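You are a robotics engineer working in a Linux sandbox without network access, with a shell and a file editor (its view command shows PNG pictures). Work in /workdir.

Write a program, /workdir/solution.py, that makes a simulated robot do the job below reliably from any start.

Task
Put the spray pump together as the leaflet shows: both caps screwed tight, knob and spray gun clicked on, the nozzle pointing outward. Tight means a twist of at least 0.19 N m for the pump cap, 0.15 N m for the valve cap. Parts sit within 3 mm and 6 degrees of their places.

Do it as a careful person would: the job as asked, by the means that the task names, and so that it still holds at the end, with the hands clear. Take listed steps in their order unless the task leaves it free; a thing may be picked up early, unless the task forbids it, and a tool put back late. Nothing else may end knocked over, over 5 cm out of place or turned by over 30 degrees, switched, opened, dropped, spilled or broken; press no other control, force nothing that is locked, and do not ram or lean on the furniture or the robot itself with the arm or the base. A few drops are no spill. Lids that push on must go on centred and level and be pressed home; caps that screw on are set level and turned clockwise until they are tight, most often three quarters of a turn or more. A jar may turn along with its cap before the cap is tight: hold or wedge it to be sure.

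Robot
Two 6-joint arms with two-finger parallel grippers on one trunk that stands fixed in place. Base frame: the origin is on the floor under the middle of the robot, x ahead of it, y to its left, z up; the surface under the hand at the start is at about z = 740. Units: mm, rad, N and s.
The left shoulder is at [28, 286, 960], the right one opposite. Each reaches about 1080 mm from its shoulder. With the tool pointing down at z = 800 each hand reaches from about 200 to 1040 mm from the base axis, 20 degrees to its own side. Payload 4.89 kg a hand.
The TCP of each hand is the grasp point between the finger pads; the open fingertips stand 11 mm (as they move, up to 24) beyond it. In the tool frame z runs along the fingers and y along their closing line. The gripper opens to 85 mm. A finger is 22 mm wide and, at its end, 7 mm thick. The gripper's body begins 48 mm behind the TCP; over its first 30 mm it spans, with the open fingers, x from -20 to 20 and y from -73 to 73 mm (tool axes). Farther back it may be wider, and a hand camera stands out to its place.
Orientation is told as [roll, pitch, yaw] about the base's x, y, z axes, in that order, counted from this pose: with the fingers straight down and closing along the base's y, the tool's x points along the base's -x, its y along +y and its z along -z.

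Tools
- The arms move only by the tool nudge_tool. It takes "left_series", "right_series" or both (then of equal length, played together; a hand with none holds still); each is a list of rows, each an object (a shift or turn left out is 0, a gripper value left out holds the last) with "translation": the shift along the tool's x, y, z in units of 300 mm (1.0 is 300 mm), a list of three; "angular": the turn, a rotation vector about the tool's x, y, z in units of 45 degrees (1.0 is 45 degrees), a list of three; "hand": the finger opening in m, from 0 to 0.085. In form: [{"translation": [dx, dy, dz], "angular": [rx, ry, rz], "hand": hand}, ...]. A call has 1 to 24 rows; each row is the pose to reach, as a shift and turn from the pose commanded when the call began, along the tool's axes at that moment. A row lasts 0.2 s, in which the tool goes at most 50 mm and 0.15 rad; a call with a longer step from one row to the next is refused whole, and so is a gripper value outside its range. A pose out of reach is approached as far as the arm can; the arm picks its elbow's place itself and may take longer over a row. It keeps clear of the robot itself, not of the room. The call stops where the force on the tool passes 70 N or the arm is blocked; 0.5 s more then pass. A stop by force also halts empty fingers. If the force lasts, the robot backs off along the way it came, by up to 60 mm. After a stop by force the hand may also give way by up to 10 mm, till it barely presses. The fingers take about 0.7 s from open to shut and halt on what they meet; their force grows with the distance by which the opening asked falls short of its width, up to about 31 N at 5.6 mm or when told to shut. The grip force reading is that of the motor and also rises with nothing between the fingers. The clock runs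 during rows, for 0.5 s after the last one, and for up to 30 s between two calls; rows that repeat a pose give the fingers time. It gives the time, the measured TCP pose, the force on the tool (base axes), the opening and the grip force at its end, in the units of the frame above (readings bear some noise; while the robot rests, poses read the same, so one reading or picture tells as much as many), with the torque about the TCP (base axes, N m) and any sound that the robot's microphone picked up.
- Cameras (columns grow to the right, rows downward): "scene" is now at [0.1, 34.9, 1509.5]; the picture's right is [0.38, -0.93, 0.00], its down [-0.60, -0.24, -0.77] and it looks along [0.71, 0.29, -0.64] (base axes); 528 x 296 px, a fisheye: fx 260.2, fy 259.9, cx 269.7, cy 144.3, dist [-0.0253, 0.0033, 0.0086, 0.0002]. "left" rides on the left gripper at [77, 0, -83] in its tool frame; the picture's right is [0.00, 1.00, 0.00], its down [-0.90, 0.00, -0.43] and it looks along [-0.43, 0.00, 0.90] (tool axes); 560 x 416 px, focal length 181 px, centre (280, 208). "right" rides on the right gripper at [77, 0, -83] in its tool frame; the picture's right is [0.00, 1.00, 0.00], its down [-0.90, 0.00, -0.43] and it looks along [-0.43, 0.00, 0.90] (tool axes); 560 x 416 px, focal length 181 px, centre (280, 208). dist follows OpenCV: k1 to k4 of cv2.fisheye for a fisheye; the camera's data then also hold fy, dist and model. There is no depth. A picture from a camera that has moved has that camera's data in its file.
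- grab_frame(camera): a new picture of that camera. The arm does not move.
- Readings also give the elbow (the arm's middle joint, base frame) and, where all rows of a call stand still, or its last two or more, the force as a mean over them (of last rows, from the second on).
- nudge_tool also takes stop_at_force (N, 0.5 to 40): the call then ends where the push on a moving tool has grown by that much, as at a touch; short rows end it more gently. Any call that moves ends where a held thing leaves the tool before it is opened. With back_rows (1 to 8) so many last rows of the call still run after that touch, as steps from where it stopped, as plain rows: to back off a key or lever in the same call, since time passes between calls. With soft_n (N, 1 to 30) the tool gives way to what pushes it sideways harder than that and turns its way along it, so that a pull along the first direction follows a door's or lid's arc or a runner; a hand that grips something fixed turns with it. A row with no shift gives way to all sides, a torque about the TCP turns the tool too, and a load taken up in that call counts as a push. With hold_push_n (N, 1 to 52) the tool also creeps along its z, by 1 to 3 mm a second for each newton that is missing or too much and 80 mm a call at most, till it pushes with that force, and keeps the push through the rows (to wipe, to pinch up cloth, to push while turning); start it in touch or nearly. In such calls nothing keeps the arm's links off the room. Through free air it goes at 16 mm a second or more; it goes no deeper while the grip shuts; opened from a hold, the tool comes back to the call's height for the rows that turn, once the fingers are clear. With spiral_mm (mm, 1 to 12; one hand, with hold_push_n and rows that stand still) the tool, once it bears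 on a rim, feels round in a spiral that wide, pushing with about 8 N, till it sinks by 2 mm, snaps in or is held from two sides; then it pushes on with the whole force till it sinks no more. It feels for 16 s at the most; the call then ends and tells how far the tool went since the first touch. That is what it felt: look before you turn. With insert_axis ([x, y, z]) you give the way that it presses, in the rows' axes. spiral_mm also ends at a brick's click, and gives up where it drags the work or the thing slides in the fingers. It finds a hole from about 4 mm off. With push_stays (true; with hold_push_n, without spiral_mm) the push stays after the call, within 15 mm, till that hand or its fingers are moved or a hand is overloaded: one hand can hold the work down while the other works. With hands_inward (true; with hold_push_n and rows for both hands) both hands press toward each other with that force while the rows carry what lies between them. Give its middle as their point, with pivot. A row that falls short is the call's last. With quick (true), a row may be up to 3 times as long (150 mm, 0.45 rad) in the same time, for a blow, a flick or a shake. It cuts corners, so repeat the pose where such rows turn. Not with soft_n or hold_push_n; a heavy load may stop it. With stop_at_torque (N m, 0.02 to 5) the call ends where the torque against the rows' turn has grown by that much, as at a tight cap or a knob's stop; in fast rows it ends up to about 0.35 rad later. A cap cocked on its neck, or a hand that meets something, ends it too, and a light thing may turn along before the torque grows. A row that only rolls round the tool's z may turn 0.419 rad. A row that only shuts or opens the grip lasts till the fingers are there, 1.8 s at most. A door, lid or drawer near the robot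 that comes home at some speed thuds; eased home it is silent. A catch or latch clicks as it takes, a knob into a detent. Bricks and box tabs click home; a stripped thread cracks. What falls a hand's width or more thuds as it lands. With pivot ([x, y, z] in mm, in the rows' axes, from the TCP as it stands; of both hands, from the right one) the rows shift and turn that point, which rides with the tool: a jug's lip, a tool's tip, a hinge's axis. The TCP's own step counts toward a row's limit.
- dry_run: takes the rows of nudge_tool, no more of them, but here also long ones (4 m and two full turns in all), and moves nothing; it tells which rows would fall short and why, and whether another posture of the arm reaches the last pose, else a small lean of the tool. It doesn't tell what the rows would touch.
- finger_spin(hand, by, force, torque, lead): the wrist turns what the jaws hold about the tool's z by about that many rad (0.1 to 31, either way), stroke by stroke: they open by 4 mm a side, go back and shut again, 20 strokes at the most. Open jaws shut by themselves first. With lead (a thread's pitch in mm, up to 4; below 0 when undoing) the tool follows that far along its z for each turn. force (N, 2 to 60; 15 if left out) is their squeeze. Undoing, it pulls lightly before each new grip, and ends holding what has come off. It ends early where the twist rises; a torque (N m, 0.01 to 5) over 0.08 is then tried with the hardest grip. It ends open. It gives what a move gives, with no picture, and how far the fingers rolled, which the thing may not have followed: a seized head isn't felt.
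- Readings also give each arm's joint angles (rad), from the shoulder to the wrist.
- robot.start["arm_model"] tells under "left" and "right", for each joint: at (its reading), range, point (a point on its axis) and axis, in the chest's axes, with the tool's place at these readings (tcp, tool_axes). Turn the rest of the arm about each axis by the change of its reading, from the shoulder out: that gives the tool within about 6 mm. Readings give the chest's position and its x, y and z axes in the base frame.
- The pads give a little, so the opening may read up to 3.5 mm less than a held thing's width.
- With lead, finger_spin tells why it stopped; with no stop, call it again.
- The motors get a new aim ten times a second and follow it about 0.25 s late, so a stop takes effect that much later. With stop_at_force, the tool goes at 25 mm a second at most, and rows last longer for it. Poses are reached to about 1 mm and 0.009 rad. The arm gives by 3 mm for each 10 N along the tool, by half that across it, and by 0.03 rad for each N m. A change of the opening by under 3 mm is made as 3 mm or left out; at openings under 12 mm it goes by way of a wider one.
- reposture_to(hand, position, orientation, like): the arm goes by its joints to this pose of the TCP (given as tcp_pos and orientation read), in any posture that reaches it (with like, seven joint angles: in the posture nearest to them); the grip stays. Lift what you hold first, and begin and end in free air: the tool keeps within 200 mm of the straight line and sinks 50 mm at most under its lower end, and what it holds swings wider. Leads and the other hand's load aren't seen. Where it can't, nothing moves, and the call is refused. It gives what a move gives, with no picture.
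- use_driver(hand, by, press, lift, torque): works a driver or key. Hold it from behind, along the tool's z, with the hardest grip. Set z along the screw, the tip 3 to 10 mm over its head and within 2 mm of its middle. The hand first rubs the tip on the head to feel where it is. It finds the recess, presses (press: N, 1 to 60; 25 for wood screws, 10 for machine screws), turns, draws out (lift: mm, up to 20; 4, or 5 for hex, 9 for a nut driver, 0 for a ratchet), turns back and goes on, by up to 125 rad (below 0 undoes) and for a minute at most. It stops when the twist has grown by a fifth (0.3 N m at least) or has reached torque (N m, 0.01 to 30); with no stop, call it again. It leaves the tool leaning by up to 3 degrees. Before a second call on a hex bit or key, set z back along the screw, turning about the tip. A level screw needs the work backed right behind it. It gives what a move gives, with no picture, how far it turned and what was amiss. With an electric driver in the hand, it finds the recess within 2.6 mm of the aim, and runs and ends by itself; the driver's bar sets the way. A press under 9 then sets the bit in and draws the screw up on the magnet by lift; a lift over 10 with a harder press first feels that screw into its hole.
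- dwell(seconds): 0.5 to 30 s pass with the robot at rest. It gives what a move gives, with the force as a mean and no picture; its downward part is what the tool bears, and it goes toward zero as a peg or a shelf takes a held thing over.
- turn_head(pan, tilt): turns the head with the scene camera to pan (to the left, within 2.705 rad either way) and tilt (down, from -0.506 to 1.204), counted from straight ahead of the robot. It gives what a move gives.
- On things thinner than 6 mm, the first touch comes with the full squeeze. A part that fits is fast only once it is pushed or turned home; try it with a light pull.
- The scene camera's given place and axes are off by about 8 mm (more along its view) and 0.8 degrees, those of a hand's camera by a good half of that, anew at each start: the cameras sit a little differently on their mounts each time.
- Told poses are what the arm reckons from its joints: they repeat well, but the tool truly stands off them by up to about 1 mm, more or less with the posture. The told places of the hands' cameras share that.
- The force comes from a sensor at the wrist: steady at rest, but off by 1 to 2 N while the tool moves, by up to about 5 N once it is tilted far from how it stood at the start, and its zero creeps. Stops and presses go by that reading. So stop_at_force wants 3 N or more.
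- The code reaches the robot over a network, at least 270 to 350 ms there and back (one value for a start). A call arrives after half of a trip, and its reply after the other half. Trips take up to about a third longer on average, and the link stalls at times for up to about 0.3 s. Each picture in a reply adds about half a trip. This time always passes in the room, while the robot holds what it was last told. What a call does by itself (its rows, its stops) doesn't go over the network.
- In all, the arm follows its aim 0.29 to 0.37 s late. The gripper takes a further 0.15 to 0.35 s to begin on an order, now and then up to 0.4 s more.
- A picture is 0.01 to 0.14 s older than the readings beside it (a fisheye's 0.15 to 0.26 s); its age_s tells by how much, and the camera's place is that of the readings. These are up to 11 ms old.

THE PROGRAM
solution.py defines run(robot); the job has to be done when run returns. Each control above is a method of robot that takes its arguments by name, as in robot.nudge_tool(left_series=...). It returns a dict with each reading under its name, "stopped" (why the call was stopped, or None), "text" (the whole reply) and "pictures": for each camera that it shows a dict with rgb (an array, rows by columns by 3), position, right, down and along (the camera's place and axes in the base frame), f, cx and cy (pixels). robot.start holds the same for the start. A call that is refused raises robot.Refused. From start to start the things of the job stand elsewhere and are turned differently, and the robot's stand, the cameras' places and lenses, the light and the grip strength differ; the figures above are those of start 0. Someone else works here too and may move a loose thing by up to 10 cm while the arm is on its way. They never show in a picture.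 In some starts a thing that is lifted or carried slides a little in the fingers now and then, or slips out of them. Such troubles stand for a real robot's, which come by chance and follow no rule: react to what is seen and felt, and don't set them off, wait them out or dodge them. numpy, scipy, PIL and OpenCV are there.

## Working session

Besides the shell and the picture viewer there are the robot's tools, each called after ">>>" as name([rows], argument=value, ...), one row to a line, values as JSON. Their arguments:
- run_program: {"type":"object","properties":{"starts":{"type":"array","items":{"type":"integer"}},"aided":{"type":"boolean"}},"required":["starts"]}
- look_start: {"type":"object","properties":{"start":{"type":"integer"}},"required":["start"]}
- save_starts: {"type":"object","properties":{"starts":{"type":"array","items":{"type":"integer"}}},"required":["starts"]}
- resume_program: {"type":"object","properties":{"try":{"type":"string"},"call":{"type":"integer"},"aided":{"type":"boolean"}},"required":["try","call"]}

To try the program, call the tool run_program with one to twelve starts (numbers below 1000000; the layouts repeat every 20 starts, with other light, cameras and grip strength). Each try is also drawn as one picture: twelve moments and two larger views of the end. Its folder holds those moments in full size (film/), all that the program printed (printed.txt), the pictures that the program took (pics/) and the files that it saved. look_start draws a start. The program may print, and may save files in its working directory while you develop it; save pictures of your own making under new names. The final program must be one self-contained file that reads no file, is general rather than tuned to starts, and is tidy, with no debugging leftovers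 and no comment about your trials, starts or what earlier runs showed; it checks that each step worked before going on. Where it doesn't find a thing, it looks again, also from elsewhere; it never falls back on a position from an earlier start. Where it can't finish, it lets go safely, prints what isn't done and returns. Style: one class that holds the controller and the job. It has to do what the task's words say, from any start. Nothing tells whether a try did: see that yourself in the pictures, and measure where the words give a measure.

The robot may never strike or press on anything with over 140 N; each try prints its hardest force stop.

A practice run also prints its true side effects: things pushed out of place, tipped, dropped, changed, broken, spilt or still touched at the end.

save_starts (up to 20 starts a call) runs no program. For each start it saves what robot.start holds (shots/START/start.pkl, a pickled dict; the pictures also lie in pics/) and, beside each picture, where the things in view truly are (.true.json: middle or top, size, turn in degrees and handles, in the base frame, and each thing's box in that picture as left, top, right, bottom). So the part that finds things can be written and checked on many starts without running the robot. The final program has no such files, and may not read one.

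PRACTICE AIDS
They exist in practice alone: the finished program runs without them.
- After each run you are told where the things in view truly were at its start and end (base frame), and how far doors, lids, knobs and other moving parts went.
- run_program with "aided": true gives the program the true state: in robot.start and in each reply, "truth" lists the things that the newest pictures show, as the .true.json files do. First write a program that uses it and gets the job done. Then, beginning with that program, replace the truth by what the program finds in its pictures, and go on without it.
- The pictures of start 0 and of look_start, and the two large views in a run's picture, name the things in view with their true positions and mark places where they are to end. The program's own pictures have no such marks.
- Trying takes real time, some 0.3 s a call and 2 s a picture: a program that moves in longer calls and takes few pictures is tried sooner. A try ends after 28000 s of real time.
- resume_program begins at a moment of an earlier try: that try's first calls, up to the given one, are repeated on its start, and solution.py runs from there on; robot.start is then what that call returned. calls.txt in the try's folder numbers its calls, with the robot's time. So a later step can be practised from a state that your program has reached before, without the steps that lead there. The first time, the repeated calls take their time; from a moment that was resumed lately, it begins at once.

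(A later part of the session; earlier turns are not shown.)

```bash
cd /workdir && cat src/60_grasp.py
```

```text
    # ---------------------------------------------------------------- grasping

    def grip(self, name, end, lean, spin, side=1, higher=0):
        """A grip on a part's top or foot that leans from its axis about the closing line, in the part's frame."""
        width, tips, offset = getattr(PARTS[name], end)
        rotation = self.turn(Z, spin) @ (FINGERS_DOWN if end == "top" else np.eye(3)) @ self.turn(Y, lean)
        bite = min(max(width / 2 - 2.5, 3), 12) if abs(lean) > 45 else 7
        back = higher + bite * np.cos(np.radians(lean)) + 11 * abs(np.sin(np.radians(lean)))
        pinch = (tips + (back if end == "top" else -back)) * Z
        position = pinch + rotation @ (0, side * offset, bite - self.fingertip(width))
        return Record(end=end, lean=lean, width=width, offset=side * offset, tool=self.frame(position, rotation))

    def approach_boxes(self, width, opening):
        """What the hand sweeps as it comes in along its axis and shuts."""
        boxes = np.vstack([self.hand_boxes(min(opening, 85)), self.hand_boxes(width)[:8]])
        boxes[:, 0, 2] = -290
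        return boxes

    def fouls(self, name, grip):
        """Whether the hand would meet the spray gun's nozzle or, in a makeshift grip, more of a part than it should."""
        body, *nozzle = self.solids(name, np.eye(4))
        if nozzle and self.gap(grip.tool, self.hand_boxes(grip.width + 18), self.skin(nozzle, 4)) < 2:
            return True
        if grip.end or grip.offset:
            return False
        return self.gap(grip.tool, self.hand_boxes(grip.width + 3), self.skin([body], 6)) == 0

    def grasp_options(self, name, pose, fine):
        """Grips that come at a resting part from above and serve to fit it, each with a measure of its awkwardness."""
        part = PARTS[name]
        leans = {sign * lean for sign in (1, -1) for lean in ((0, 6, 12, 18, 25, 32) if fine else (0, 12, 25))}
        rises = {0, np.clip(part.length - part.top[1] - 7, 0, 9)} if fine else {0}
        ways = ([("top", lean, rise) for lean in leans for rise in rises]
                + [("foot", sign * lean, 0) for sign in (1, -1) for lean in (90, 78, 65, 30)])
        for (end, lean, rise), spin, side in product(ways, self.spins(pose, 5 if fine else 15), self.sides(name)):
            slant = abs(lean) if end == "top" else 120 - abs(lean)
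            yield 0.2 * rise + 0.2 * slant, self.grip(name, end, lean, spin, side, rise)

    def makeshift_options(self, name, pose):
        """Grips that only serve to bring a part into the open: from any side, off its middle or by its two ends."""
        part, leans = PARTS[name], range(-36, 37, 12) if name == "gasket" else range(-132, 133, 12)
        places = [("foot", shift) for shift in ((0, -22, 22, 36) if part.length > 99 else (0, 6))]
        places += [("top", 0)] if name != "barrel" else []
        for (end, shift), lean, spin, side in product(places, leans, self.spins(pose, 10), self.sides(name)):
            grip = self.grip(name, end, lean, spin, side, shift)
            grip.end = None
            yield 22 + 0.05 * abs(shift), grip
        depth = {"gasket": -15, "pump cap": -14}.get(name, 3)
        for spin, flip in product(self.spins(pose, 6) if part.length < 70 else (), (90, -90)):
            rotation = self.turn(Z, spin) @ self.turn(X, flip)
            tool = self.frame(part.length / 2 * Z + rotation[:, 2] * (depth - self.fingertip(part.length)), rotation)
            yield 22, Record(end=None, lean=0, width=part.length, offset=0, tool=tool)

    @staticmethod
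    def spins(pose, step):
        """Turns about a part's axis, beginning with one that lays the closing line level."""
        level = pose[2, :3] if abs(pose[2, 2]) < 0.998 else pose[0, :3]
        return np.degrees(np.arctan2(level[1], level[0])) + np.arange(0, 360, step)

    @staticmethod
    def sides(name):
        """The gasket is taken by its wall, with either finger inside."""
        return (1, -1) if name == "gasket" else (1,)

    def from_above(self, name, pose, options):
        """The grips that keep the tool steep enough, the handiest first."""
        kept = []
        for effort, grip in options:
            tool = pose @ grip.tool
            tilt, skew = self.angle(-Z, tool[:3, 2]), abs(90 - self.angle(Z, tool[:3, 1]))
            if tilt < 37 and not self.fouls(name, grip):
                kept.append((effort + 0.15 * tilt + 0.1 * skew, grip))
        return sorted(kept, key=lambda option: option[0])

    def hand_for(self, pose):
        """The hand on a pose's side of the tank; the other one is moved out of its way."""
        hand = "left" if self.local(self.tank, pose[:3, 3])[1] > 0 else "right"
        self.park(OTHER[hand])
        return hand

    def sunk(self, tool, boxes):
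        """How far the fingers must be raised to stay off the ground."""
        corners = self.box_skin(tool, boxes[::4], 1e3)
        return (self.ground(corners) + 1.2 - corners[:, 2]).max()

    def plan_grasp(self, name, shunned):
        """The hand, grip and opening that leave the most room, with the least lean; None if there is no room."""
        pose = self.loose[name]
        hand, best = self.hand_for(pose), Record(cost=np.inf, room=0)
        points = self.obstacles(hand, name)
        points = points[np.linalg.norm(points - pose[:3, 3], axis=1) < 450]
        for options in (self.grasp_options(name, pose, False), self.grasp_options(name, pose, True),
                        self.makeshift_options(name, pose)):
            for effort, grip in self.from_above(name, pose, options):
                level = pose @ grip.tool
                effort += (0.012 * abs(self.arm(hand, level).twist)
                           + 6 * sum(np.abs(level[:3, :3] - old[:3, :3]).max() < 0.4 for old in shunned))
                for spare in () if effort - 20 > best.cost else (16,) if name == "gasket" else (20, 10):
                    sunk = max(self.sunk(level, self.hand_boxes(w)[:8]) for w in (grip.width, grip.width + spare))
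                    if sunk > 3:
                        continue
                    tool = self.shifted(level, max(sunk, 0) * Z)
                    boxes = self.approach_boxes(grip.width, grip.width + spare)
                    room = self.clearance(hand, tool, boxes, points)
                    for up in (30, 60, 90, 120) if room > 1 and self.angle(-Z, tool[:3, 2]) > 3 else ():
                        room = min(room, self.clearance(hand, self.shifted(tool, up * Z), boxes, points))
                    cost = effort + 3 * (spare == 10) - 0.5 * min(room, 10) - 3 * min(room, 5)
                    if room > 1 and cost < best.cost:
                        best = Record(cost=cost, hand=hand, grip=grip, own=np.linalg.inv(pose) @ tool, room=room,
                                      opening=grip.width + spare, boxes=boxes)
            if best.room > 4:
                break
        return best if np.isfinite(best.cost) else None

    def plan_shove(self, name, hand):
        """Where shut fingertips can come down beside a part, and the way in which they can push it into the open."""
        solids, points = self.solids(name, self.loose[name]), self.obstacles(hand, name)
        skin, boxes = self.skin(solids, 4), self.approach_boxes(0, 0)
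        low, middle = skin[:, 2].min(), skin.mean(0)
        points = points[np.linalg.norm(points - middle, axis=1) < 450]
        around, best = points[points[:, 2] > low + 3], Record(merit=-np.inf)
        for heading in range(0, 360, 15):
            way, aside = self.turn(Z, heading).T[:2]
            blocked = [self.within(solids, around - step * way).sum() for step in range(0, 33, 4)]
            if max(blocked) > blocked[0] + 2:
                continue
            gain = min(cKDTree(around).query(skin + 32 * way)[0].min(), 25) + 4 * way @ self.tank[:3, 0]
            for height, offset, yaw, lean in product({low + 3, middle[2] - 2}, (0, 8, -8), range(0, 360, 90),
                                                     (0, 20, -20)):
                merit = gain - 0.1 * abs(lean) - 0.3 * abs(offset)
                if merit + 12 < best.merit:
                    continue
                rotation = self.turn(Z, heading + yaw) @ self.turn(Y, lean) @ FINGERS_DOWN
                tips = np.r_[middle[:2], height + 0.2 * abs(lean)] + offset * aside
                tool = self.frame(tips - self.fingertip(0) * rotation[:, 2], rotation)
                while self.gap(tool, boxes, skin) < 3:
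                    tool = self.shifted(tool, -4 * way)
                room = min(self.clearance(hand, self.shifted(tool, shift), boxes, points)
                           for shift in (0 * way, 18 * way, 36 * way, 50 * Z, 100 * Z))
                merit += 2 * min(room, 6)
                if room > 1.5 and merit > best.merit and self.sunk(tool, self.hand_boxes(0)[:8]) < 1:
                    best = Record(merit=merit, tool=tool, way=way)
        if np.isinf(best.merit) or name in self.engaged:
            raise RuntimeError("there is no room to grasp it")
        return best

    def shove(self, name):
        """Pushes a part that cannot be grasped where it lies a little way aside."""
        hand = self.hand_for(self.loose[name])
        self.distrust(name)
        plan = self.plan_shove(name, hand)
        self.travel(hand, self.raised(plan.tool, self.hand_boxes(0), CLEAR_HEIGHT), 0)
        self.go(hand, self.shifted(plan.tool, 25 * Z), stride=20)
        if not self.feel(hand, plan.tool, 4):
            self.feel(hand, self.shifted(plan.tool, 36 * plan.way), 6, 3)
        self.go(hand, self.shifted(self.tool[hand], 40 * Z - 3 * plan.way), stride=12)

    def stands_still(self, name, plan, views):
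        """Looks again on the way to a part and sharpens its pose; false if the plan no longer holds."""
        before = self.loose[name]
        self.review(views[-1:], [name])
        if self.loose[name] is not before or not self.is_known(name):
            return False
        others = self.surroundings(name)
        self.sightings[name] = self.sightings.get(name, [])[-4:] + views[-1:]
        found = self.refine(name, before, views, others)
        if found.merit < (CERTAIN if name in self.disturbed else SURE):
            found = self.search(name, self.sightings[name], True, before)
            found = self.refine(name, before if found.pose is None else found.pose, views, others)
        if found.merit < FOUND - 0.05:
            if len(views) > 1:
                self.distrust(name)
            return len(views) == 1
        self.loose[name] = found.pose
        return (np.linalg.norm((found.pose - before)[:3, 3]) < 8 and self.askew(before, found.pose) < 11.5
                and self.clearance(plan.hand, found.pose @ plan.own, plan.boxes, self.obstacles(plan.hand, name))
                > min(plan.room, 4) - 1.5)

    def is_home(self, name, pose):
        """Whether a part sits in or on its neck, fastened or not."""
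        own, part = np.linalg.inv(self.seat(name)) @ pose, PARTS[name]
        x, y, top = self.place(own, part.length * Z)
        return (np.hypot(x, y) < 3.5 and -3 < top - part.length < 3 + part.touch - part.seat
                and self.angle(own[:3, 2], Z) < 5)

    def nozzle_error(self, name, pose):
        """Degrees by which the spray gun's nozzle is turned from pointing outward; zero for the round parts."""
        own = np.linalg.inv(self.seat(name)) @ pose
        return np.degrees(np.arctan2(own[1, 0], own[0, 0])) if name == "spray gun" else 0.0

    def pick(self, name):
        """Finds a part and grasps it; leaves it if it turns out to sit in its place and needs no push."""
        shunned = []
        for _ in range(2 * ATTEMPTS):
            if not self.is_known(name):
                self.recall(name)
            pose = self.loose[name]
            needs_push = hasattr(PARTS[name], "clicks") and not self.clicked
            if self.is_home(name, pose) and name not in self.felt and not needs_push:
                return
            plan = self.plan_grasp(name, shunned) if len(shunned) < 3 else None
            if plan is None:
                shunned = []
                self.shove(name)
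                continue
            hand = plan.hand
            reach = self.local(plan.own, self.skin(self.solids(name, np.eye(4)), 200))[:, 2].min()
            back = self.frame((reach - self.fingertip(plan.opening) - 12) * Z)
            self.travel(hand, self.raised(pose @ plan.own @ back, plan.boxes, CLEAR_HEIGHT + 25), plan.opening)
            views = [self.look(hand)]
            if not self.stands_still(name, plan, views):
                continue
            self.go(hand, self.loose[name] @ plan.own @ back, plan.opening, 20)
            views.append(self.look(hand))
            if not self.stands_still(name, plan, views):
                continue
            goal = self.loose[name] @ plan.own
            self.move(hand, goal @ back, 12, rest=1)
            self.feel(hand, goal, 4)
            arrived = np.linalg.norm((self.tool[hand] - goal)[:3, 3]) < 2.5
            if arrived and not self.has_left(name, [self.look(hand)]):
                self.set_opening(hand, 0)
                if abs(self.opening(hand) - plan.grip.width) < 4:
                    self.take(name, hand, plan.grip, self.loose.pop(name))
                    if plan.grip.end:
                        return
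                    self.set_down()
                    continue
                self.set_opening(hand, plan.opening)
                self.distrust(name)
            shunned.append(goal)
            self.sightings.pop(name, None)
            self.go(hand, goal @ back, stride=12)
        raise RuntimeError("it could not be grasped")

    def recall(self, name):
        """Looks for a part around the place where it was last known, then everywhere."""
        views = []
        if name in self.loose:
            hand, (x, y, _) = self.hand_for(self.loose[name]), self.local(self.tank, self.loose[name][:3, 3])
            views = [self.look_from(hand, np.clip(x + dx, -110, 130), y + dy * SIDE[hand])
                     for dx, dy in ((0, 50), (90, -30))]
            self.review(views, [name])
        if not self.is_known(name):
            self.survey([name], views)
        if not self.is_known(name):
            self.misses.clear()
            raise RuntimeError("it was not found")

    def take(self, name, hand, grip, pose):
        """Notes a part as held: shutting has centred it between the pads and squared it to them."""
        own = np.linalg.inv(self.tool[hand]) @ pose
        if grip.end:
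            pinch = self.place(own, self.place(grip.tool, (0, -grip.offset, self.fingertip(grip.width) - 7)) * Z)
            own = self.swung(own, self.align(own[:3, 2], self.unit(own[:3, 2] * (1, 0, 1))), pinch)
            own = self.shifted(own, (-grip.offset - pinch[1]) * Y)
        self.held = Record(name=name, hand=hand, end=grip.end, pose=own, width=self.opening(hand),
                           upward=Z if grip.end == "top" else pose[2, :3])
        self.felt.pop(name, None)
        self.sightings.pop(name, None)
        self.disturbed.add(name)
        self.lifted.add(name)

    def measure_held(self, views, doubt=False):
        """Fits the held part's pose in the fingers; tells whether it has slid or swung.

        It is expected to slide out along the fingers; other slips are looked for in doubt or where nothing fits."""
        held, tool, view = self.held, self.tool[self.held.hand], views[0]
        pivot, pose = self.place(tool, (0, 0, self.fingertip(held.width) - 7)), tool @ held.pose
        sway, spin = (6, 1) if held.end == "foot" else (2 if held.name == "gasket" else 0.6, 6)

        def fitted(start, unlikely, across=0.4):
            found, support = self.fit(lambda p: self.solids(held.name, p), start, views,
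                                      (across, 0.7, 1.2, sway, 0.5, spin), tool[:3, :3], pivot)
            colour = self.likeness(view, self.solids(held.name, found), ()).score
            return Record(pose=found, merit=support + 0.4 * colour - unlikely)

        trials = [fitted(self.shifted(pose, z * tool[:3, 2]), 0.06 * (z > 0) + 0.01 * z) for z in (0, 4, 8)]
        points, _, normals = self.contour(view, self.solids(held.name, pose))
        if len(points) > 10 and (doubt or max(trial.merit for trial in trials) < 0.6):
            slips = np.array(list(product(np.arange(-9, 9.1, 1.5), np.arange(-9, 16, 1.5), np.arange(-30, 31, 2.5))))
            turns = Rotation.from_rotvec(slips[:, 2:] * tool[:3, 1], degrees=True).as_matrix()
            shifts = slips[:, :1] * tool[:3, 0] + slips[:, 1:2] * tool[:3, 2]
            moved = (points[::2] - pivot) @ turns.transpose(0, 2, 1) + (pivot + shifts)[:, None]
            unlikely = 0.1 + 0.004 * np.abs(slips[:, 2]) + 0.004 * np.linalg.norm(shifts, axis=1)
            merit = self.edge_merit(view, self.project(view, moved), normals[::2]) - unlikely
            trials += [fitted(self.shifted(self.swung(pose, turns[k], pivot), shifts[k]), unlikely[k], 1.2)
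                       for k in np.argsort(-merit)[:15:3]]
        best = max(trials, key=lambda trial: trial.merit)
        pose = self.fit_nozzle(held.name, best.pose, views) if held.end == "top" else best.pose
        held.pose = np.linalg.inv(tool) @ pose
        return best is not trials[0] or self.askew(pose, best.pose) > 4

    # ---------------------------------------------------------------- passing a part from hand to hand

    def plan_handover(self):
        """Where the hands meet, leaning toward each other, so that the free one can grip the part's top."""
        name, giver = self.held.name, self.held.hand
        taker, own = OTHER[giver], np.linalg.inv(self.held.pose)
        giving = self.box_skin(own, self.hand_boxes(self.opening(giver)), 4)
        points = self.obstacles(giver)
        points = points[points[:, 2] < self.tank[2, 3] + 262]
        here = self.local(self.tank, self.tool[giver][:3, 3])
        spots = [self.place(self.tank, (-30, np.sign(here[1]) * y, z)) for z in (110, 150, 190) for y in (230, 290)]
        closing = np.degrees(np.arctan2(own[1, 1], own[0, 1])) - 90
        best = Record(cost=np.inf)
        for lean, spin, side, higher in product((0, -25, 25), closing + np.arange(0, 360, 15),
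                                                self.sides(name), (0, 2, 4, 6, 9)):
            grip = self.grip(name, "top", lean, spin, side, higher)
            apart = self.angle(own[:3, 2], grip.tool[:3, 2])
            boxes = self.approach_boxes(grip.width, grip.width + 16)
            effort = 0.2 * abs(lean) + 0.6 * higher + 4 * abs(own[:3, 1] @ grip.tool[:3, 1]) + 0.1 * max(apart - 90, 0)
            if (effort > best.cost or apart > 135 or PARTS[name].top[1] + higher > PARTS[name].length - 4
                    or self.fouls(name, grip) or self.gap(grip.tool, boxes, giving) < 2.5):
                continue
            down, across = self.unit(own[:3, 2] + grip.tool[:3, 2]), self.unit(own[:3, 2] - grip.tool[:3, 2])
            for (rank, spot), azimuth in product(enumerate(spots), (0, 20, -20)):
                toward = self.turn(Z, azimuth) @ Y * -SIDE[giver]
                rotation = np.array([-Z, toward, np.cross(-Z, toward)]).T @ [down, across, np.cross(down, across)]
                pose = self.frame(spot - rotation @ own[:3, 3], rotation)
                twists = [abs(self.arm(h, pose @ t).twist) for h, t in ((giver, own), (taker, grip.tool))]
                cost = effort + 0.3 * rank + 0.03 * abs(azimuth) + 0.004 * sum(twists)
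                if cost < best.cost and all(self.clearance(h, pose @ t @ self.frame(-back * Z), b, points) > 20
                                            for h, t, b in ((giver, own, self.bulk(giver)), (taker, grip.tool, boxes))
                                            for back in (0, 45, 90)):
                    best = Record(cost=cost, pose=pose, grip=grip)
        if np.isinf(best.cost):
            raise RuntimeError("the other hand has no room to take it")
        return best

    def offer(self):
        """Holds a part out to the other hand; returns the grip for that hand and the holding hand's view."""
        name, giver = self.held.name, self.held.hand
        self.park(OTHER[giver])
        for _ in range(4):
            plan, planned = self.plan_handover(), self.held.pose
            self.travel(giver, plan.pose @ np.linalg.inv(planned))
            view = self.look(giver)
            self.measure_held([view])
            if self.alike(name, self.held.pose, planned, 3, 4):
                return plan.grip, view
        raise RuntimeError("it keeps sliding in the fingers")

    def hand_over(self):
        """Passes a part that is held by its foot to the other hand, which grips its top."""
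        name, giver = self.held.name, self.held.hand
        taker, back = OTHER[giver], self.frame((PARTS[name].top[1] - PARTS[name].length - 16) * Z)
        for _ in range(4):
            grip, view = self.offer()
            offered = self.tool[giver] @ self.held.pose
            away = offered @ grip.tool @ back @ self.frame(-70 * Z)
            self.travel(taker, away, grip.width + 16)
            self.go(taker, offered @ grip.tool @ back, stride=15)
            views = [self.look(taker), view]
            self.measure_held(views, True)
            pose = self.tool[giver] @ self.held.pose
            pose, support = self.fit(lambda p: self.solids(name, p), pose, views[:1], (1.5, 1.5, 1, 1.5, 1.5, 3),
                                     pose[:3, :3], self.middle(name, pose), reaches=(5, 3, 2, 1.5, 1.2))
            if support + self.likeness(views[0], self.solids(name, pose), ()).score < FOUND:
                self.go(taker, away, stride=15)
                raise RuntimeError("it has swung round in the fingers")
            if self.alike(name, pose, offered, 7, 7):
                self.move(taker, pose @ grip.tool @ back, 12, rest=1)
                self.feel(taker, pose @ grip.tool, 4)
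                if np.linalg.norm((self.tool[taker] - pose @ grip.tool)[:3, 3]) < 3:
                    self.set_opening(taker, 0)
                    if abs(self.opening(taker) - grip.width) < 4:
                        break
                    self.set_opening(taker, grip.width + 16)
                self.go(taker, pose @ grip.tool @ back, stride=15)
            self.go(taker, away, stride=15)
        else:
            raise RuntimeError("the other hand missed it")
        self.take(name, taker, grip, pose)
        self.set_opening(giver, self.opening(giver) + 16)
        self.go(giver, self.tool[giver] @ self.frame(-90 * Z), stride=15)
        self.park(giver)
```

```bash
cd /workdir && cat src/40_parts.py; cat dev.py; cat ed.py; cat mkres.py; cat lg.sh
```

```text
    # ---------------------------------------------------------------- finding the parts

    def balance_white(self, views):
        spots = self.place(self.tank, [(x, y, TANK_HEIGHT) for x in (-34, 34) for y in (-55, -35, 35, 55)])
        samples = []
        for view in views:
            pixels = self.project(view, spots)
            seen = self.in_picture(view, pixels) & np.isinf(self.obstruction(view, self.rays(view, pixels), tank=False))
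            samples.append(self.sample(cv2.blur(view.rgb, (5, 5)), pixels[None])[0][seen])
        self.white[views[0].hand] = np.log(np.mean(np.vstack(samples), 0) + 6)

    def coarse_rays(self, view):
        """Rays through the middles of the picture's 2 x 2 blocks, and the shape of that grid."""
        pixels = np.moveaxis(np.mgrid[:view.rgb.shape[0]:2, :view.rgb.shape[1]:2][::-1], 0, -1) + 0.5
        return self.rays(view, pixels.reshape(-1, 2)), pixels.shape[:2]

    def shades(self, view):
        """How much each pixel looks like each material, from 0 to 1."""
        if view.shades is None:
            log = np.log(cv2.GaussianBlur(view.rgb, (0, 0), 0.7) + 6) - self.white[view.hand]
            redness, yellowness, light = log[..., 0] - log[..., 1], log[..., 1] - log[..., 2], log.mean(2)
            pixels = np.moveaxis(np.mgrid[:light.shape[0], :light.shape[1]][::-1], 0, -1)
            ground = self.local(self.tank, self.on_plane(view, pixels, self.tank[2, 3]))[..., :2]
            on_board = ((ground > BOARD[0] + 6) & (ground < BOARD[1] - 6)).all(-1)

            def ramp(value, low, high):
                return np.clip((value - low) / (high - low), 0, 1).astype(np.float32)

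            warmth = redness + yellowness
            cool = ramp(warmth, 0.25, 0.12)
            neutral = np.where(on_board, cool, ramp(cv2.blur(warmth, (3, 3)), 0.04, 0))
            dark = np.maximum(cool * ramp(light, -0.55, -0.85), ramp(light, -1.7, -2.1))
            golden = ramp(redness, 0.8, 0.6)
            grey, brass = np.maximum(neutral, dark), golden * ramp(yellowness, 0.2, 0.4)
            glint = ramp(cv2.morphologyEx(view.log.mean(2), cv2.MORPH_TOPHAT, np.ones((15, 15))), 0.25, 0.5)
            view.shades = {"red": ramp(redness, 0.4, 0.7), "yellow": golden * ramp(yellowness, 0.35, 0.55),
                           "white": neutral * ramp(light, -1.4, -0.9), "blue": ramp(warmth, -0.1, -0.35),
                           "grey": grey, "brass": brass, "steel": np.maximum(grey, glint * (1 - brass))}
        return view.shades

    def likeness(self, view, solids, others, slack=0, shades=None):
        """How well the colours of solids fill their outline and end there, at the best shift within slack pixels."""
        shades, eye = shades or self.shades(view), view.camera[:3, 3]
        rims = self.project(view, self.skin(solids, 200))
        low, high = np.maximum(rims.min(0) - 7, -60), np.minimum(rims.max(0) + 7, np.add(view.rgb.shape[1::-1], 60))
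        if (high - low).min() < 12:
            return Record(score=0.0, shift=np.zeros(2), weight=0.0, share=0.0)
        step = max(1.0, np.sqrt(np.prod(high - low) / 1600))
        (columns, rows), spare = ((high - low) / step).astype(int) + 1, int(np.ceil(slack / step))
        window = low + step * np.moveaxis(np.mgrid[-spare:rows + spare, -spare:columns + spare][::-1], 0, -1)
        pixels = window[spare:spare + rows, spare:spare + columns]
        rays = self.rays(view, pixels.reshape(-1, 2))
        depth, material = (a.reshape(rows, columns) for a in self.cast(solids, eye, rays))
        cover = np.where(self.in_picture(view, pixels, 0), self.obstruction(view, rays, others).reshape(rows, -1), 0)
        body = np.isfinite(depth)
        seen = body & (cover > depth) & (material != "any")
        if seen.sum() < 8:
            return Record(score=0.0, shift=np.zeros(2), weight=0.0, share=0.0)
        gaps = {m: cv2.distanceTransform(np.uint8(material != m), cv2.DIST_L2, 3) * step for m in set(material[seen])}
        gap = cv2.distanceTransform(np.uint8(~body), cv2.DIST_L2, 3) * step
        ground = self.local(self.tank, self.on_plane(view, pixels, self.tank[2, 3]))[..., :2]
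        on_table = ((ground > BOARD[0] - (45, 120)) & (ground < BOARD[1] + (45, 120))).all(-1)
        ring = (gap > 1.6) & (gap < 3.6 + step) & np.isinf(cover) & on_table
        total = 0
        for m, to_material in gaps.items():
            kernel = (seen & (material == m)) / seen.sum() - (ring & (to_material <= gap)) / (ring.sum() + 10)
            total += cv2.matchTemplate(self.sample(shades[m], window), np.float32(kernel), cv2.TM_CCORR)
        _, score, _, best = cv2.minMaxLoc(total)
        share = seen.sum() / body.sum()
        return Record(score=score, shift=(np.array(best) - spare) * step, share=share,
                      weight=share * np.sqrt(seen.sum()) * step)

    def agreement(self, name, pose, views, others, slack=1):
        """Mean likeness over views, and the largest share of the part that one of them shows."""
        found = [self.likeness(view, self.solids(name, pose), others, slack) for view in views]
        return (sum(f.score * f.weight for f in found) / (sum(f.weight for f in found) + 0.5),
                max(f.share for f in found))

    def surroundings(self, name=None):
        """Everything of known place but the named part."""
        return (self.fixtures(HOLDERS, self.tank) + self.fixed_solids(self.tank)
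                + [s for n, pose in self.loose.items() if n != name for s in self.solids(n, pose)])

    def seat(self, name):
        """Where a part belongs; the spray gun's nozzle points away from the pump."""
        part = PARTS[name]
        return self.tank @ self.frame((*NECKS[part.neck], part.seat), self.turn(Z, -90))

    def ground(self, points):
        """Height of the table or the board under points."""
        xy = self.local(self.tank, points)[..., :2]
        return self.tank[2, 3] - BOARD_THICKNESS * ~((xy > BOARD[0]) & (xy < BOARD[1])).all(-1)

    def rest_on_ray(self, name, rotation, view, pixel, level):
        """A part so turned, with its middle seen at a pixel, at rest on the ground (level 0) or on the tank."""
        skin = (self.skin(self.solids(name, np.eye(4)), 8) - PARTS[name].length / 2 * Z) @ rotation.T
        height = self.tank[2, 3] + level - skin[:, 2].min()
        for _ in range(0 if level else 2):
            height = (self.ground(self.on_plane(view, pixel, height) + skin) - skin[:, 2]).max()
        return self.frame(self.on_plane(view, pixel, height) - rotation[:, 2] * PARTS[name].length / 2, rotation)

    def middle(self, name, pose):
        return self.place(pose, PARTS[name].length / 2 * Z)

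    def alike(self, name, a, b, shift, degrees):
        """Whether two poses of a part differ by less than a shift of its middle and a tilt of its axis."""
        return (np.linalg.norm(self.middle(name, a) - self.middle(name, b)) < shift
                and self.angle(a[:3, 2], b[:3, 2]) < degrees)

    def attitudes(self, name):
        """Batches of rotations in which a part may rest, the likeliest first."""
        def batch(tilts, step, spin=0):
            return [self.turn(Z, heading) @ self.turn(X, tilt) @ self.turn(Z, spin)
                    for tilt in tilts for heading in range(0, 360, step)]

        if name == "spray gun":
            return [batch([90], 15, -12) + batch([90], 15, 192), batch([0], 15)]
        lying = batch([PARTS[name].lying], 15 if PARTS[name].length < 99 else 8)
        return [batch([0, 180], 360), lying, batch([15, 30], 45) + batch([60, 120, 155], 30)]

    def blobs(self, name, view, others):
        """Patches of a part's colours that nothing known explains, and the shades with known things blanked."""
        rays, grid = self.coarse_rays(view)
        eye, size = view.camera[:3, 3], view.rgb.shape[1::-1]

        def clear_of(distances):
            return 1 - cv2.dilate(cv2.resize(np.float32(np.isfinite(distances).reshape(grid)), size), np.ones((3, 3)))

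        free = clear_of(self.obstruction(view, rays, others, tank=False))
        off_tank = clear_of(self.cast_boxes(self.tank, self.tank_boxes(5) + self.block_boxes(), eye, rays))
        shades = {m: shade * free * (1 if m in ("red", "yellow") else off_tank)
                  for m, shade in self.shades(view).items()}
        own = np.max([shades[m] for m in PARTS[name].colours], 0)
        patches = cv2.morphologyEx(np.uint8(own > 0.5), cv2.MORPH_CLOSE, np.ones((3, 3)))
        _, labels, stats, centres = cv2.connectedComponentsWithStats(patches)
        rarest = np.min([np.bincount(labels.ravel(), shades[m].ravel()) for m in PARTS[name].colours], 0)
        found = []
        for (_, _, width, height, count), pixel, amount in zip(stats[1:], centres[1:], rarest[1:]):
            spot = self.on_plane(view, pixel, self.tank[2, 3] + min(PARTS[name].length / 2, 30))
            ratio = count * (np.linalg.norm(spot - eye) / view.f) ** 2 / PARTS[name].area
            xy = self.local(self.tank, spot)[:2]
            if 0.12 < ratio < 8 and count > 8 and ((xy > SEARCH_AREA[0]) & (xy < SEARCH_AREA[1])).all():
                rank = abs(np.log(ratio)) + np.linalg.norm(spot - eye) / 300 + max(1.5 - 12 * amount / count, 0)
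                found.append(Record(view=view, shades=shades, pixel=pixel, rank=rank,
                                    slack=min(max(width, height) / 2, 45) + 3))
        return found

    def search(self, name, views, thorough, last=None):
        """The pose in which a part best explains the views, with its merit; last is where it was before."""
        part, others = PARTS[name], self.surroundings(name)
        guesses = [] if last is None else [last, self.flipped(name, last)]
        if hasattr(part, "holder"):
            guesses.append(self.tank @ self.frame((*HOLDERS[part.holder], 0)))
        if name in self.lifted:
            guesses.append(self.shifted(self.seat(name), (part.touch - part.seat) * Z * (name != "gasket")))
        best, blobs = Record(pose=None, merit=0.0), None
        for rotations in [None] + self.attitudes(name)[:None if thorough else 1]:
            if rotations:
                if blobs is None:
                    blobs = sorted((b for v in views for b in self.blobs(name, v, others)), key=lambda b: b.rank)[:8]
                guesses = [pose for blob in blobs for pose in self.guesses(name, blob, rotations, others)]
            guesses.sort(key=lambda p: self.oddness(name, p) - self.agreement(name, p, views, others, 2)[0])
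            for pose in guesses[:4]:
                found = self.refine(name, pose, views, others)
                best = found if found.merit > best.merit + 0.01 else best
            if best.merit > (CERTAIN if thorough else SURE):
                break
        if thorough and best.merit > 0:
            found = self.refine(name, self.flipped(name, best.pose), views, others)
            best = found if found.merit > best.merit + 0.03 else best
        return best

    def flipped(self, name, pose):
        """A pose turned end for end."""
        return self.swung(pose, self.turn(pose[:3, 0] if abs(pose[2, 2]) > 0.5 else Z, 180), self.middle(name, pose))

    def hollowness(self, name, pose, views):
        """How well a cap's ends agree with a pose, from -1 to 1: the open one is dark within its rim."""
        if not hasattr(PARTS[name], "tight"):
            return 0.0
        around = np.linspace(0, 2 * np.pi, 24, endpoint=False)
        circle, bore, votes = np.c_[np.cos(around), np.sin(around), 0 * around], OUTLINES[name][2][0], []
        for view, (height, facing) in product(views, ((0, -1), (PARTS[name].length, 1))):
            eye = self.local(pose, view.camera[:3, 3]) - height * Z
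            rings = self.project(view, self.place(pose, [r * circle + height * Z for r in (bore + 1.4, bore - 3)]))
            if facing * self.unit(eye)[2] > 0.45 and self.in_picture(view, rings).all():
                rim, within = self.sample(view.log, rings).mean(2)
                votes.append(-facing * np.clip((np.median(rim - within) - 0.25) / 0.15, -1, 1))
        return float(np.mean(votes)) if votes else 0.0

    def oddness(self, name, pose):
        """How unlikely it is, from 0 to 1, that a part has come to rest in a pose."""
        points, middle = self.skin(self.solids(name, pose), 6), self.middle(name, pose)
        xy = self.local(self.tank, middle)[:2]
        if not ((xy > SEARCH_AREA[0]) & (xy < SEARCH_AREA[1])).all():
            return 1.0
        off_seat = middle - self.middle(name, self.seat(name))
        if name in self.felt and np.linalg.norm(off_seat) < 12 and off_seat[2] < abs(self.felt[name]) - 4:
            return 1.0
        known = [s for n, own in self.loose.items() if n != name and self.is_known(n) for s in self.solids(n, own)]
        if self.within(known, points).mean() > 0.2:
            return 1.0
        odd = 0.08 * sum(n == name and np.linalg.norm(spot - middle) < 25 for n, spot in self.misses)
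        tilt = self.angle(pose[:3, 2], Z)
        if tilt < 3 or tilt > 177 or abs(tilt - PARTS[name].lying) < 7:
            return odd + (0.0 if tilt < 3 or name == "spray gun" else 0.05)
        propped = np.ptp(self.ground(points)) > 0 or cKDTree(self.scenery(name)).query(points)[0].min() < 5
        return odd + (0.1 if propped else 0.3)

    def guesses(self, name, blob, rotations, others):
        """The few poses among the rotations that best explain one blob."""
        view, rated = blob.view, []
        over = self.local(self.tank, self.on_plane(view, blob.pixel, self.tank[2, 3] + NECK_HEIGHT))[:2]
        levels = (0, TANK_HEIGHT, NECK_HEIGHT) if name in self.lifted and (abs(over) < TANK_HALF).all() else (0,)
        for level, rotation in product(levels, rotations):
            pose = self.rest_on_ray(name, rotation, view, blob.pixel, level)
            found = self.likeness(view, self.solids(name, pose), others, blob.slack, blob.shades)
            rated.append((found.score * min(found.share / 0.4, 1), rotation, blob.pixel + found.shift, level))
        poses = []
        for score, rotation, pixel, level in sorted(rated, key=lambda r: -r[0])[:3]:
            if score > 0.3:
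                pose = self.rest_on_ray(name, rotation, view, pixel, level)
                pixel = pixel + self.likeness(view, self.solids(name, pose), others, 5).shift
                poses.append(self.rest_on_ray(name, rotation, view, pixel, level))
        return poses

    def best_views(self, name, pose, views, others):
        """The three views that show the most of a part."""
        shown = [(self.likeness(view, self.solids(name, pose), others), view) for view in views]
        return [view for seen, view in sorted(shown, key=lambda s: -s[0].weight)[:3] if seen.share > 0.15]

    def refine(self, name, pose, views, others):
        """Fits a resting part to the edges in the views, and rates the result by edges and colours."""
        views = self.best_views(name, pose, views, others)
        if not views:
< truncated lines 236-255 >
...s axis until its nozzle lies where the views show it."""
        body, *nozzle = self.solids(name, pose)
        views = [self.altered(view, fingers=view.fingers[::4]) for view in views]
        best = Record(merit=CERTAIN, pose=pose)
        for spin in range(-32, 33, 4) if nozzle else ():
            start = pose @ self.frame(rotation=self.turn(Z, spin))
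            found, support = self.fit(lambda p: self.solids(name, p)[1:], start, views, (0, 0, 0, 0, 0, 3),
                                      pose[:3, :3], others=[body], reaches=(3, 2, 1.2))
            colour = max(self.likeness(view, self.solids(name, found)[1:], [body]).score for view in views)
            merit = support + colour - 0.003 * abs(spin)
            if merit > best.merit:
                best = Record(merit=merit, pose=found)
        return best.pose

    def has_left(self, name, views):
        """Whether views from near by show that a part is no longer where it was."""
        pose, others = self.loose[name], self.surroundings(name)
        views = [view for view in views if np.linalg.norm((pose - view.tool)[:2, 3]) < 230]
        if not views:
            return False
        score, share = self.agreement(name, pose, views, others, 3)
        if share < 0.5 or score > 0.4:
            return False
        found = self.refine(name, pose, views, others)
        return found.colour < 0.15 or found.support < 0.5 or np.linalg.norm((found.pose - pose)[:3, 3]) > 6

    def review(self, views, wanted):
        """Checks the remembered places of parts against new views, and looks for those that are missing."""
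        names = [n for n in SEARCH_ORDER if n not in self.fitted and not (self.held and self.held.name == n)]
        gone = {name for name in names if self.is_known(name) and self.has_left(name, views)}
        last = {name: self.loose.pop(name) for name in names if name in gone or name in self.doubtful}
        self.disturbed.update(last)
        for least in (SURE, FOUND):
            for name in (n for n in names if n not in self.loose):
                thorough = name in gone or name in wanted and (name in last or least == FOUND)
                found = self.search(name, views, thorough, last.get(name))
                if found.merit > least:
                    self.loose[name], self.sightings[name] = found.pose, found.views
                    self.doubtful.discard(name)
        for name in set(last) - set(self.loose):
            self.loose[name] = last[name]
            self.doubtful.add(name)

    def look_from(self, hand, x, y):
        """A view from over a spot of the tank's frame, or from as near to it as the arm reaches."""
        tools = [self.upright_tool(self.place(self.tank, (x - back, y, 250))) for back in range(0, 200, 20)]
        self.travel(hand, next((tool for tool in tools if self.arm(hand, tool).reaches), self.parking(hand)), 85)
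        return self.look(hand)

    def survey(self, wanted, views=()):
        """Looks over the board from more and more places until the wanted parts are found."""
        views = list(views)
        for spots in SURVEY_SPOTS:
            for hand in sorted(HANDS, key=lambda h: h != self.active_hand()):
                self.park(OTHER[hand])
                views += [self.look_from(hand, x, y * SIDE[hand]) for x, y in spots]
            if self.leaflet is None:
                self.find_leaflet(views)
            self.review(views, wanted)
            if all(self.is_known(name) for name in wanted):
                return
            views = []

    def is_known(self, name):
        return name in self.loose and name not in self.doubtful

    def distrust(self, name):
        """Has a part looked for again, with less faith in the place where it was thought to be."""
        self.doubtful.add(name)
        self.misses.append((name, self.middle(name, self.loose[name])))

import pickle, traceback, time, os
np.set_printoptions(precision=1, suppress=True, linewidth=170)
TN={'relief valve':'relief valve','valve cap':'valve cap','gasket':'neck gasket','barrel':'pump barrel','piston':'pump piston','pump cap':'pump cap','knob':'pump knob','suction tube':'suction tube','spray gun':'spray gun'}
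LOG=open('log.txt','w',buffering=1); _print=print
def log(*a): _print(*a,file=LOG)
def print(*a): log('PRINT',*a); _print(*a)
class Spy:
    def __init__(s,r): s.r=r; s.start=r.start; s.Refused=r.Refused; s.T={}; s.n=0; s.clock=r.start.get('clock',0); s.up(r.start)
    def up(s,r):
        for t in r.get('truth') or []: s.T[t['name']]=t
        s.clock=r.get('clock',s.clock)
    def __getattr__(s,k):
        def f(**a):
            s.n+=1
            try: r=getattr(s.r,k)(**a)
            except s.Refused as e: log('  REFUSED',s.n,k,e); raise
            s.up(r); st=r.get('stopped')
            if st and 'changed by as much' not in st: log('  !!',s.n,s.clock,st[:160])
            for l in r['text'].split('\n'):
                if l.startswith('heard') or 'short' in l or 'spiral' in l or 'rolled' in l or 'first touch' in l: log('  !!',s.n,s.clock,l[:200])
            return r
        return f
class Dev(PumpAssembly):
    def next_part(s): return next((n for n in PARTS if n not in s.fitted),None)
    def err(s,n,pose):
        t=s.robot.T.get(TN[n])
        if t is None or pose is None: return ''
        c=s.place(pose,[18.5,0,30.5]) if n=='spray gun' else s.middle(n,pose)
        return f"err {c-t['centre']} tilt {s.angle(pose[:3,2],Z):.1f}/{t['tilt']}"+(f" yaw {np.degrees(np.arctan2(pose[1,0],pose[0,0])):.1f}/{t['yaw']}" if n=='spray gun' else '')
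    def say(s,*a): log(f'[{s.robot.n} {s.robot.clock:.0f}s]',*a)
    def state(s): return {k:v for k,v in vars(s).items() if k not in('robot','readings','setbacks','sightings','prepare')}
    def look(s,hand):
        v=super().look(hand); who=traceback.extract_stack()[-2].name
        pickle.dump(({**vars(v),'rgb':v.rgb.astype(np.uint8),'log':None},s.state(),dict(s.robot.T)),open(f'{s.robot.n:04d}_{who}.pkl','wb')); return v
    def calibrate(s,h):
        v=super().calibrate(h); t=s.robot.T.get('pump tank')
        s.say('cal',h,s.tank[:3,3]-(np.r_[t['centre'][:2],752] if t else 0),'yaw %.2f'%np.degrees(np.arctan2(s.tank[1,0],s.tank[0,0])),s.mount[h][:3,3]); return v
    def search(s,n,views,th,last=None):
        t=time.process_time(); b=super().search(n,views,th,last)
        s.say(' search',n,len(views),'merit %.2f'%b.merit,'%.2f %.2f'%(b.colour,b.support) if b.pose is not None else 'NONE',s.local(s.tank,b.pose[:3,3]) if b.pose is not None else '',s.err(n,b.pose),'%.1fs'%(time.process_time()-t)); return b
    def plan_grasp(s,n,sh):
        p=super().plan_grasp(n,sh)
        if p is None: s.say(' NOROOM',n); return p
        a=s.arm(p.hand,s.loose[n]@p.own); s.say(' plan',n,p.hand,p.grip.end,p.grip.lean,'yaw %.0f'%a.yaw,a.lean,'room %.1f'%p.room,'open',p.opening); return p
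    def plan_shove(s,n,h):
        p=super().plan_shove(n,h); s.say(' SHOVE',n,s.local(s.tank,p.tool[:3,3]),p.way,'%.1f'%p.merit); return p
    def stands_still(s,n,p,v):
        r=super().stands_still(n,p,v)
        if not r: s.say(' REPLAN',n,len(v))
        return r
    def take(s,n,h,g,pose):
        super().take(n,h,g,pose); s.inhand=s.local(s.tool[h],s.robot.T[TN[n]]['centre']) if s.robot.T else None; s.say(' take',n,h,'w',s.opening(h),s.held.pose[:3,3],s.err(n,s.tool[h]@s.held.pose))
    def measure_held(s,v,*a):
        o=s.held.pose; b=super().measure_held(v,*a); v=v[-1]
        if not s.robot.T: s.say(' held',s.held.name,'SLID' if b else '',(s.held.pose-o)[:3,3]); return b
        t=s.robot.T.get(TN[s.held.name]); now=s.local(v.tool,t['centre']); d=now-s.inhand; s.inhand=now
        s.say(' held',s.held.name,'SLID' if b else '','TRUESLIDE' if np.linalg.norm(d)>2.2 else '',d,'w',s.opening(v.hand),'d',(s.held.pose-o)[:3,3],'%.1f'%s.angle(o[:3,2],s.held.pose[:3,2]),s.err(s.held.name,v.tool@s.held.pose)); return b
    def plan_handover(s):
        t=time.process_time(); p=super().plan_handover(); h=s.held.hand; a=s.arm(OTHER[h],p.pose@p.grip.tool); b=s.arm(h,p.pose@np.linalg.inv(s.held.pose))
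        s.say(' handover',s.local(s.tank,p.pose[:3,3]),'cost %.1f'%p.cost,p.grip.lean,p.grip.tool[:3,3],'giver',b.lean,'%.0f'%b.twist,'taker',a.lean,'%.0f'%a.twist,'%.1fs'%(time.process_time()-t)); return p
    def feel(s,h,g,*a):
        r=super().feel(h,g,*a)
        if s.held and s.held.hand==h:
            t=s.robot.T.get(TN[s.held.name],{}); s.say(' feel',r,'foot',s.local(s.tank,(s.tool[h]@s.held.pose)[:3,3]),'F',s.readings[h+'_wrist_force'],t.get('foot_top_z'))
        elif r: s.say(' touch',(s.tool[h]-g)[:3,3],'F',s.readings[h+'_wrist_force'])
        return r
    def press(s,h,f,**k):
        r=super().press(h,f,**k); s.say(' press',f,k,s.local(s.tank,(r@s.held.pose)[:3,3]) if s.held else '','F',s.readings[h+'_wrist_force']); return r
    def follow_tank(s,v,o=()):
        a=s.tank; super().follow_tank(v,o); s.q=(0,0); t=s.robot.T.get('pump tank'); s.say(' tank d',(s.tank-a)[:2,3],'err',s.tank[:2,3]-t['centre'][:2] if t else '','yaw %.1f'%np.degrees(np.arctan2(s.tank[1,0],s.tank[0,0])))
    def feel_rise(s,*a):
        r=super().feel_rise(*a); s.say(' rise %.1f'%r,s.next_part()); return r
    def tighten(s,*a):
        n=s.robot.n; r=super().tighten(*a); s.say(' TIGHT %.2f'%r,s.next_part(),s.robot.n-n-2); return r
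    def nudge(s,h,rows,**k):
        if s.held and s.held.hand==h and getattr(s,'fuse',None) is not None and not k and 'translation' in rows[0]:
            if s.fuse<len(rows):
                rows=rows[:s.fuse+3]; rows[s.fuse]['hand']=min(s.opening(h)+25,85)/1000; s.fuse=None
                super().nudge(h,rows); s.say(' DROP',s.held.name,s.local(s.tank,(s.tool[h]@s.held.pose)[:3,3])); return super().nudge(h,[{'hand':0}])
            s.fuse-=len(rows)
        return super().nudge(h,rows,**k)
    def carry(s,goal):
        n=s.held.name; s.dropped=getattr(s,'dropped',set())
        if n not in s.dropped and RNG.random()<DROP.get(n,0):
            d=np.linalg.norm((goal-s.tool[s.held.hand]@s.held.pose)[:3,3]); s.fuse=int(RNG.uniform(0,d/24+2))
        s.dropped.add(n)
        try: super().carry(goal)
        finally: s.fuse=None
    def toss(s,lo,hi):
        h,n=s.held.hand,s.held.name; s.park(OTHER[h]); boxes=s.bulk(h,s.opening(h)+25); pts=s.obstacles(h); best=None
        for _ in range(400):
            tilt=RNG.uniform(lo,hi); ax=(s.tool[h]@s.held.pose)[:3,2]; y=s.tool[h][:3,1]
            k=min(np.arange(-110,111,5),key=lambda a:abs(s.angle(s.turn(y,a)@ax,Z)-tilt)+0.05*abs(a)+RNG.random())
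            t=s.frame((0,0,0),s.turn(Z,RNG.uniform(0,360))@s.turn(y,k)@s.tool[h][:3,:3])
            if s.angle(t[:3,2],-Z)>80: continue
            t=s.shifted(t,s.place(s.tank,(RNG.uniform(-60,90),SIDE[h]*RNG.uniform(130,320),0))-(t@s.held.pose)[:3,3])
            t=s.shifted(t,max(s.tank[2,3]+8-s.lowest(t,boxes),s.tank[2,3]+80-s.arm(h,t).housings[:,2].min())*Z)
            if abs(s.arm(h,t).twist)<110 and min(s.clearance(h,s.shifted(t,u*Z),boxes,pts) for u in (0,40,80,120))>15:
                c=(t@s.held.pose)[2,3]
                if best is None or c<best[0]: best=(c,t)
                if RNG.random()<0.2: break
        if best is None: return
        s.travel(h,best[1]); p=s.tool[h]@s.held.pose; s.say(' TOSS',n,s.local(s.tank,p[:3,3]),'tilt %.0f'%s.angle(p[:3,2],Z))
        s.set_opening(h,s.opening(h)+25); s.loose[n]=p; s.doubtful.add(n); s.held=None; s.go(h,s.shifted(s.tool[h],120*Z)); raise RuntimeError('tossed')
    def insert(s):
        n=s.held.name; s.tossed=getattr(s,'tossed',set())
        if n not in s.tossed:
            s.tossed.add(n)
            if RNG.random()<TOSS.get(n,0): s.toss(60,90)
        super().insert()
    def hand_over(s):
        n=s.held.name; s.flips=getattr(s,'flips',set())
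        if n not in s.flips:
            s.flips.add(n)
            if RNG.random()<FLIP.get(n,0): s.toss(155,180)
        super().hand_over()
    def set_down(s):
        s.say(' SETDOWN',s.held.name,s.held.end); super().set_down()
    def inspect(s,n):
        try: return super().inspect(n)
        finally: s.say(' inspect',n,s.local(s.tank,s.loose[n][:3,3]),s.err(n,s.loose[n]),s.robot.T.get(TN[n],{}).get('foot_top_z'),'%.2f %.2f'%(getattr(s,'q',(0,0))))
    def fit(s,*a,**k):
        r=super().fit(*a,**k); s.q=(max(r[1],getattr(s,'q',(0,0))[0]),0); return r
    def agreement(s,*a,**k):
        r=super().agreement(*a,**k); s.q=(getattr(s,'q',(0,0))[0],r[0]); return r
    def has_left(s,n,v):
        r=super().has_left(n,v)
        if r: s.say(' GONE',n,s.err(n,s.loose[n]))
        return r
    def install(s,n):
        s.say('INSTALL',n); pickle.dump(s.state(),open(f'state_{s.robot.n:04d}.pkl','wb'))
        try: super().install(n)
        except Exception:
            log('   '+' < '.join(f'{f.name}:{f.lineno}' for f in traceback.extract_tb(__import__('sys').exc_info()[2])[::-1])); raise
DROP={}; TOSS={}; FLIP={}; SEED=0; STATE=None
def run(robot):
    global RNG
    RNG=np.random.default_rng(SEED+int(next(iter(robot.start["pictures"].values()))["rgb"].sum())%100000)
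    try:
        if STATE:
            j=Dev.__new__(Dev); vars(j).update(pickle.loads(STATE)); j.prepare=lambda:None
            j.robot=Spy(robot); j.readings={}; j.sightings={}; j.setbacks=(RuntimeError,robot.Refused); j.call('dwell',seconds=0.5); j.inhand=np.zeros(3)
        else: j=Dev(Spy(robot))
        j.assemble()
    except Exception: log(traceback.format_exc()); _print(traceback.format_exc()[-600:])
    j.say('END')
import re
def sub(f,a,b,cnt=1):
    f='/workdir/src/'+f if '/' not in f and f[0].isdigit() else f
    s=open(f).read()
    assert s.count(a)>=1,(f,a[:60])
    open(f,'w').write(s.replace(a,b) if cnt==0 else s.replace(a,b,cnt))
def method(name,new):
    import glob
    for f in sorted(glob.glob('/workdir/src/[0-9]*.py')):
        s=open(f).read()
        m=re.search(r'(    @staticmethod\n)?    def '+name+r'\(.*?(?=\n    (?:def |@static|# ---)|\n\ndef |\Z)',s,re.S)
        if m:
            open(f,'w').write(s[:m.start()]+(new.strip('\n')+'\n' if new.strip() else '')+s[m.end()+(0 if new.strip() else 1):]); return
    assert 0,name
import pickle,sys
from types import SimpleNamespace
v,st,T=pickle.load(open(sys.argv[1],'rb'))
open('opt.py','w').write(f'''STATE={pickle.dumps(st)!r}
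_pick=Dev.pick
def pick(s,n):
    if not s.held: _pick(s,n)
Dev.pick=pick
''')
#!/bin/bash
# lg.sh run from to : compact log between call numbers
python3 - "$@" <<'PY'
import sys,re
run,a,b=sys.argv[1],int(sys.argv[2]),int(sys.argv[3]); skip=sys.argv[4] if len(sys.argv)>4 else 'tank d|INSTALL|rolled'
n=0
for l in open(f'/workdir/runs/{run}/log.txt'):
    m=re.match(r'\[(\d+) |  !! (\d+) ',l)
    if m: n=int(m[1] or m[2])
    if a<=n<=b and not re.search(skip,l) and not re.match(r'   \w+:\d+ <',l):
        l=re.sub(r'\[(\d+) \d+s\] +',r'\1 ',l); l=re.sub(r' +',' ',l).replace('[ ','[').replace(' ]',']').replace('relief ','').replace('suction ','').replace('spray ','')
        print(l.rstrip()[:150])
PY
```

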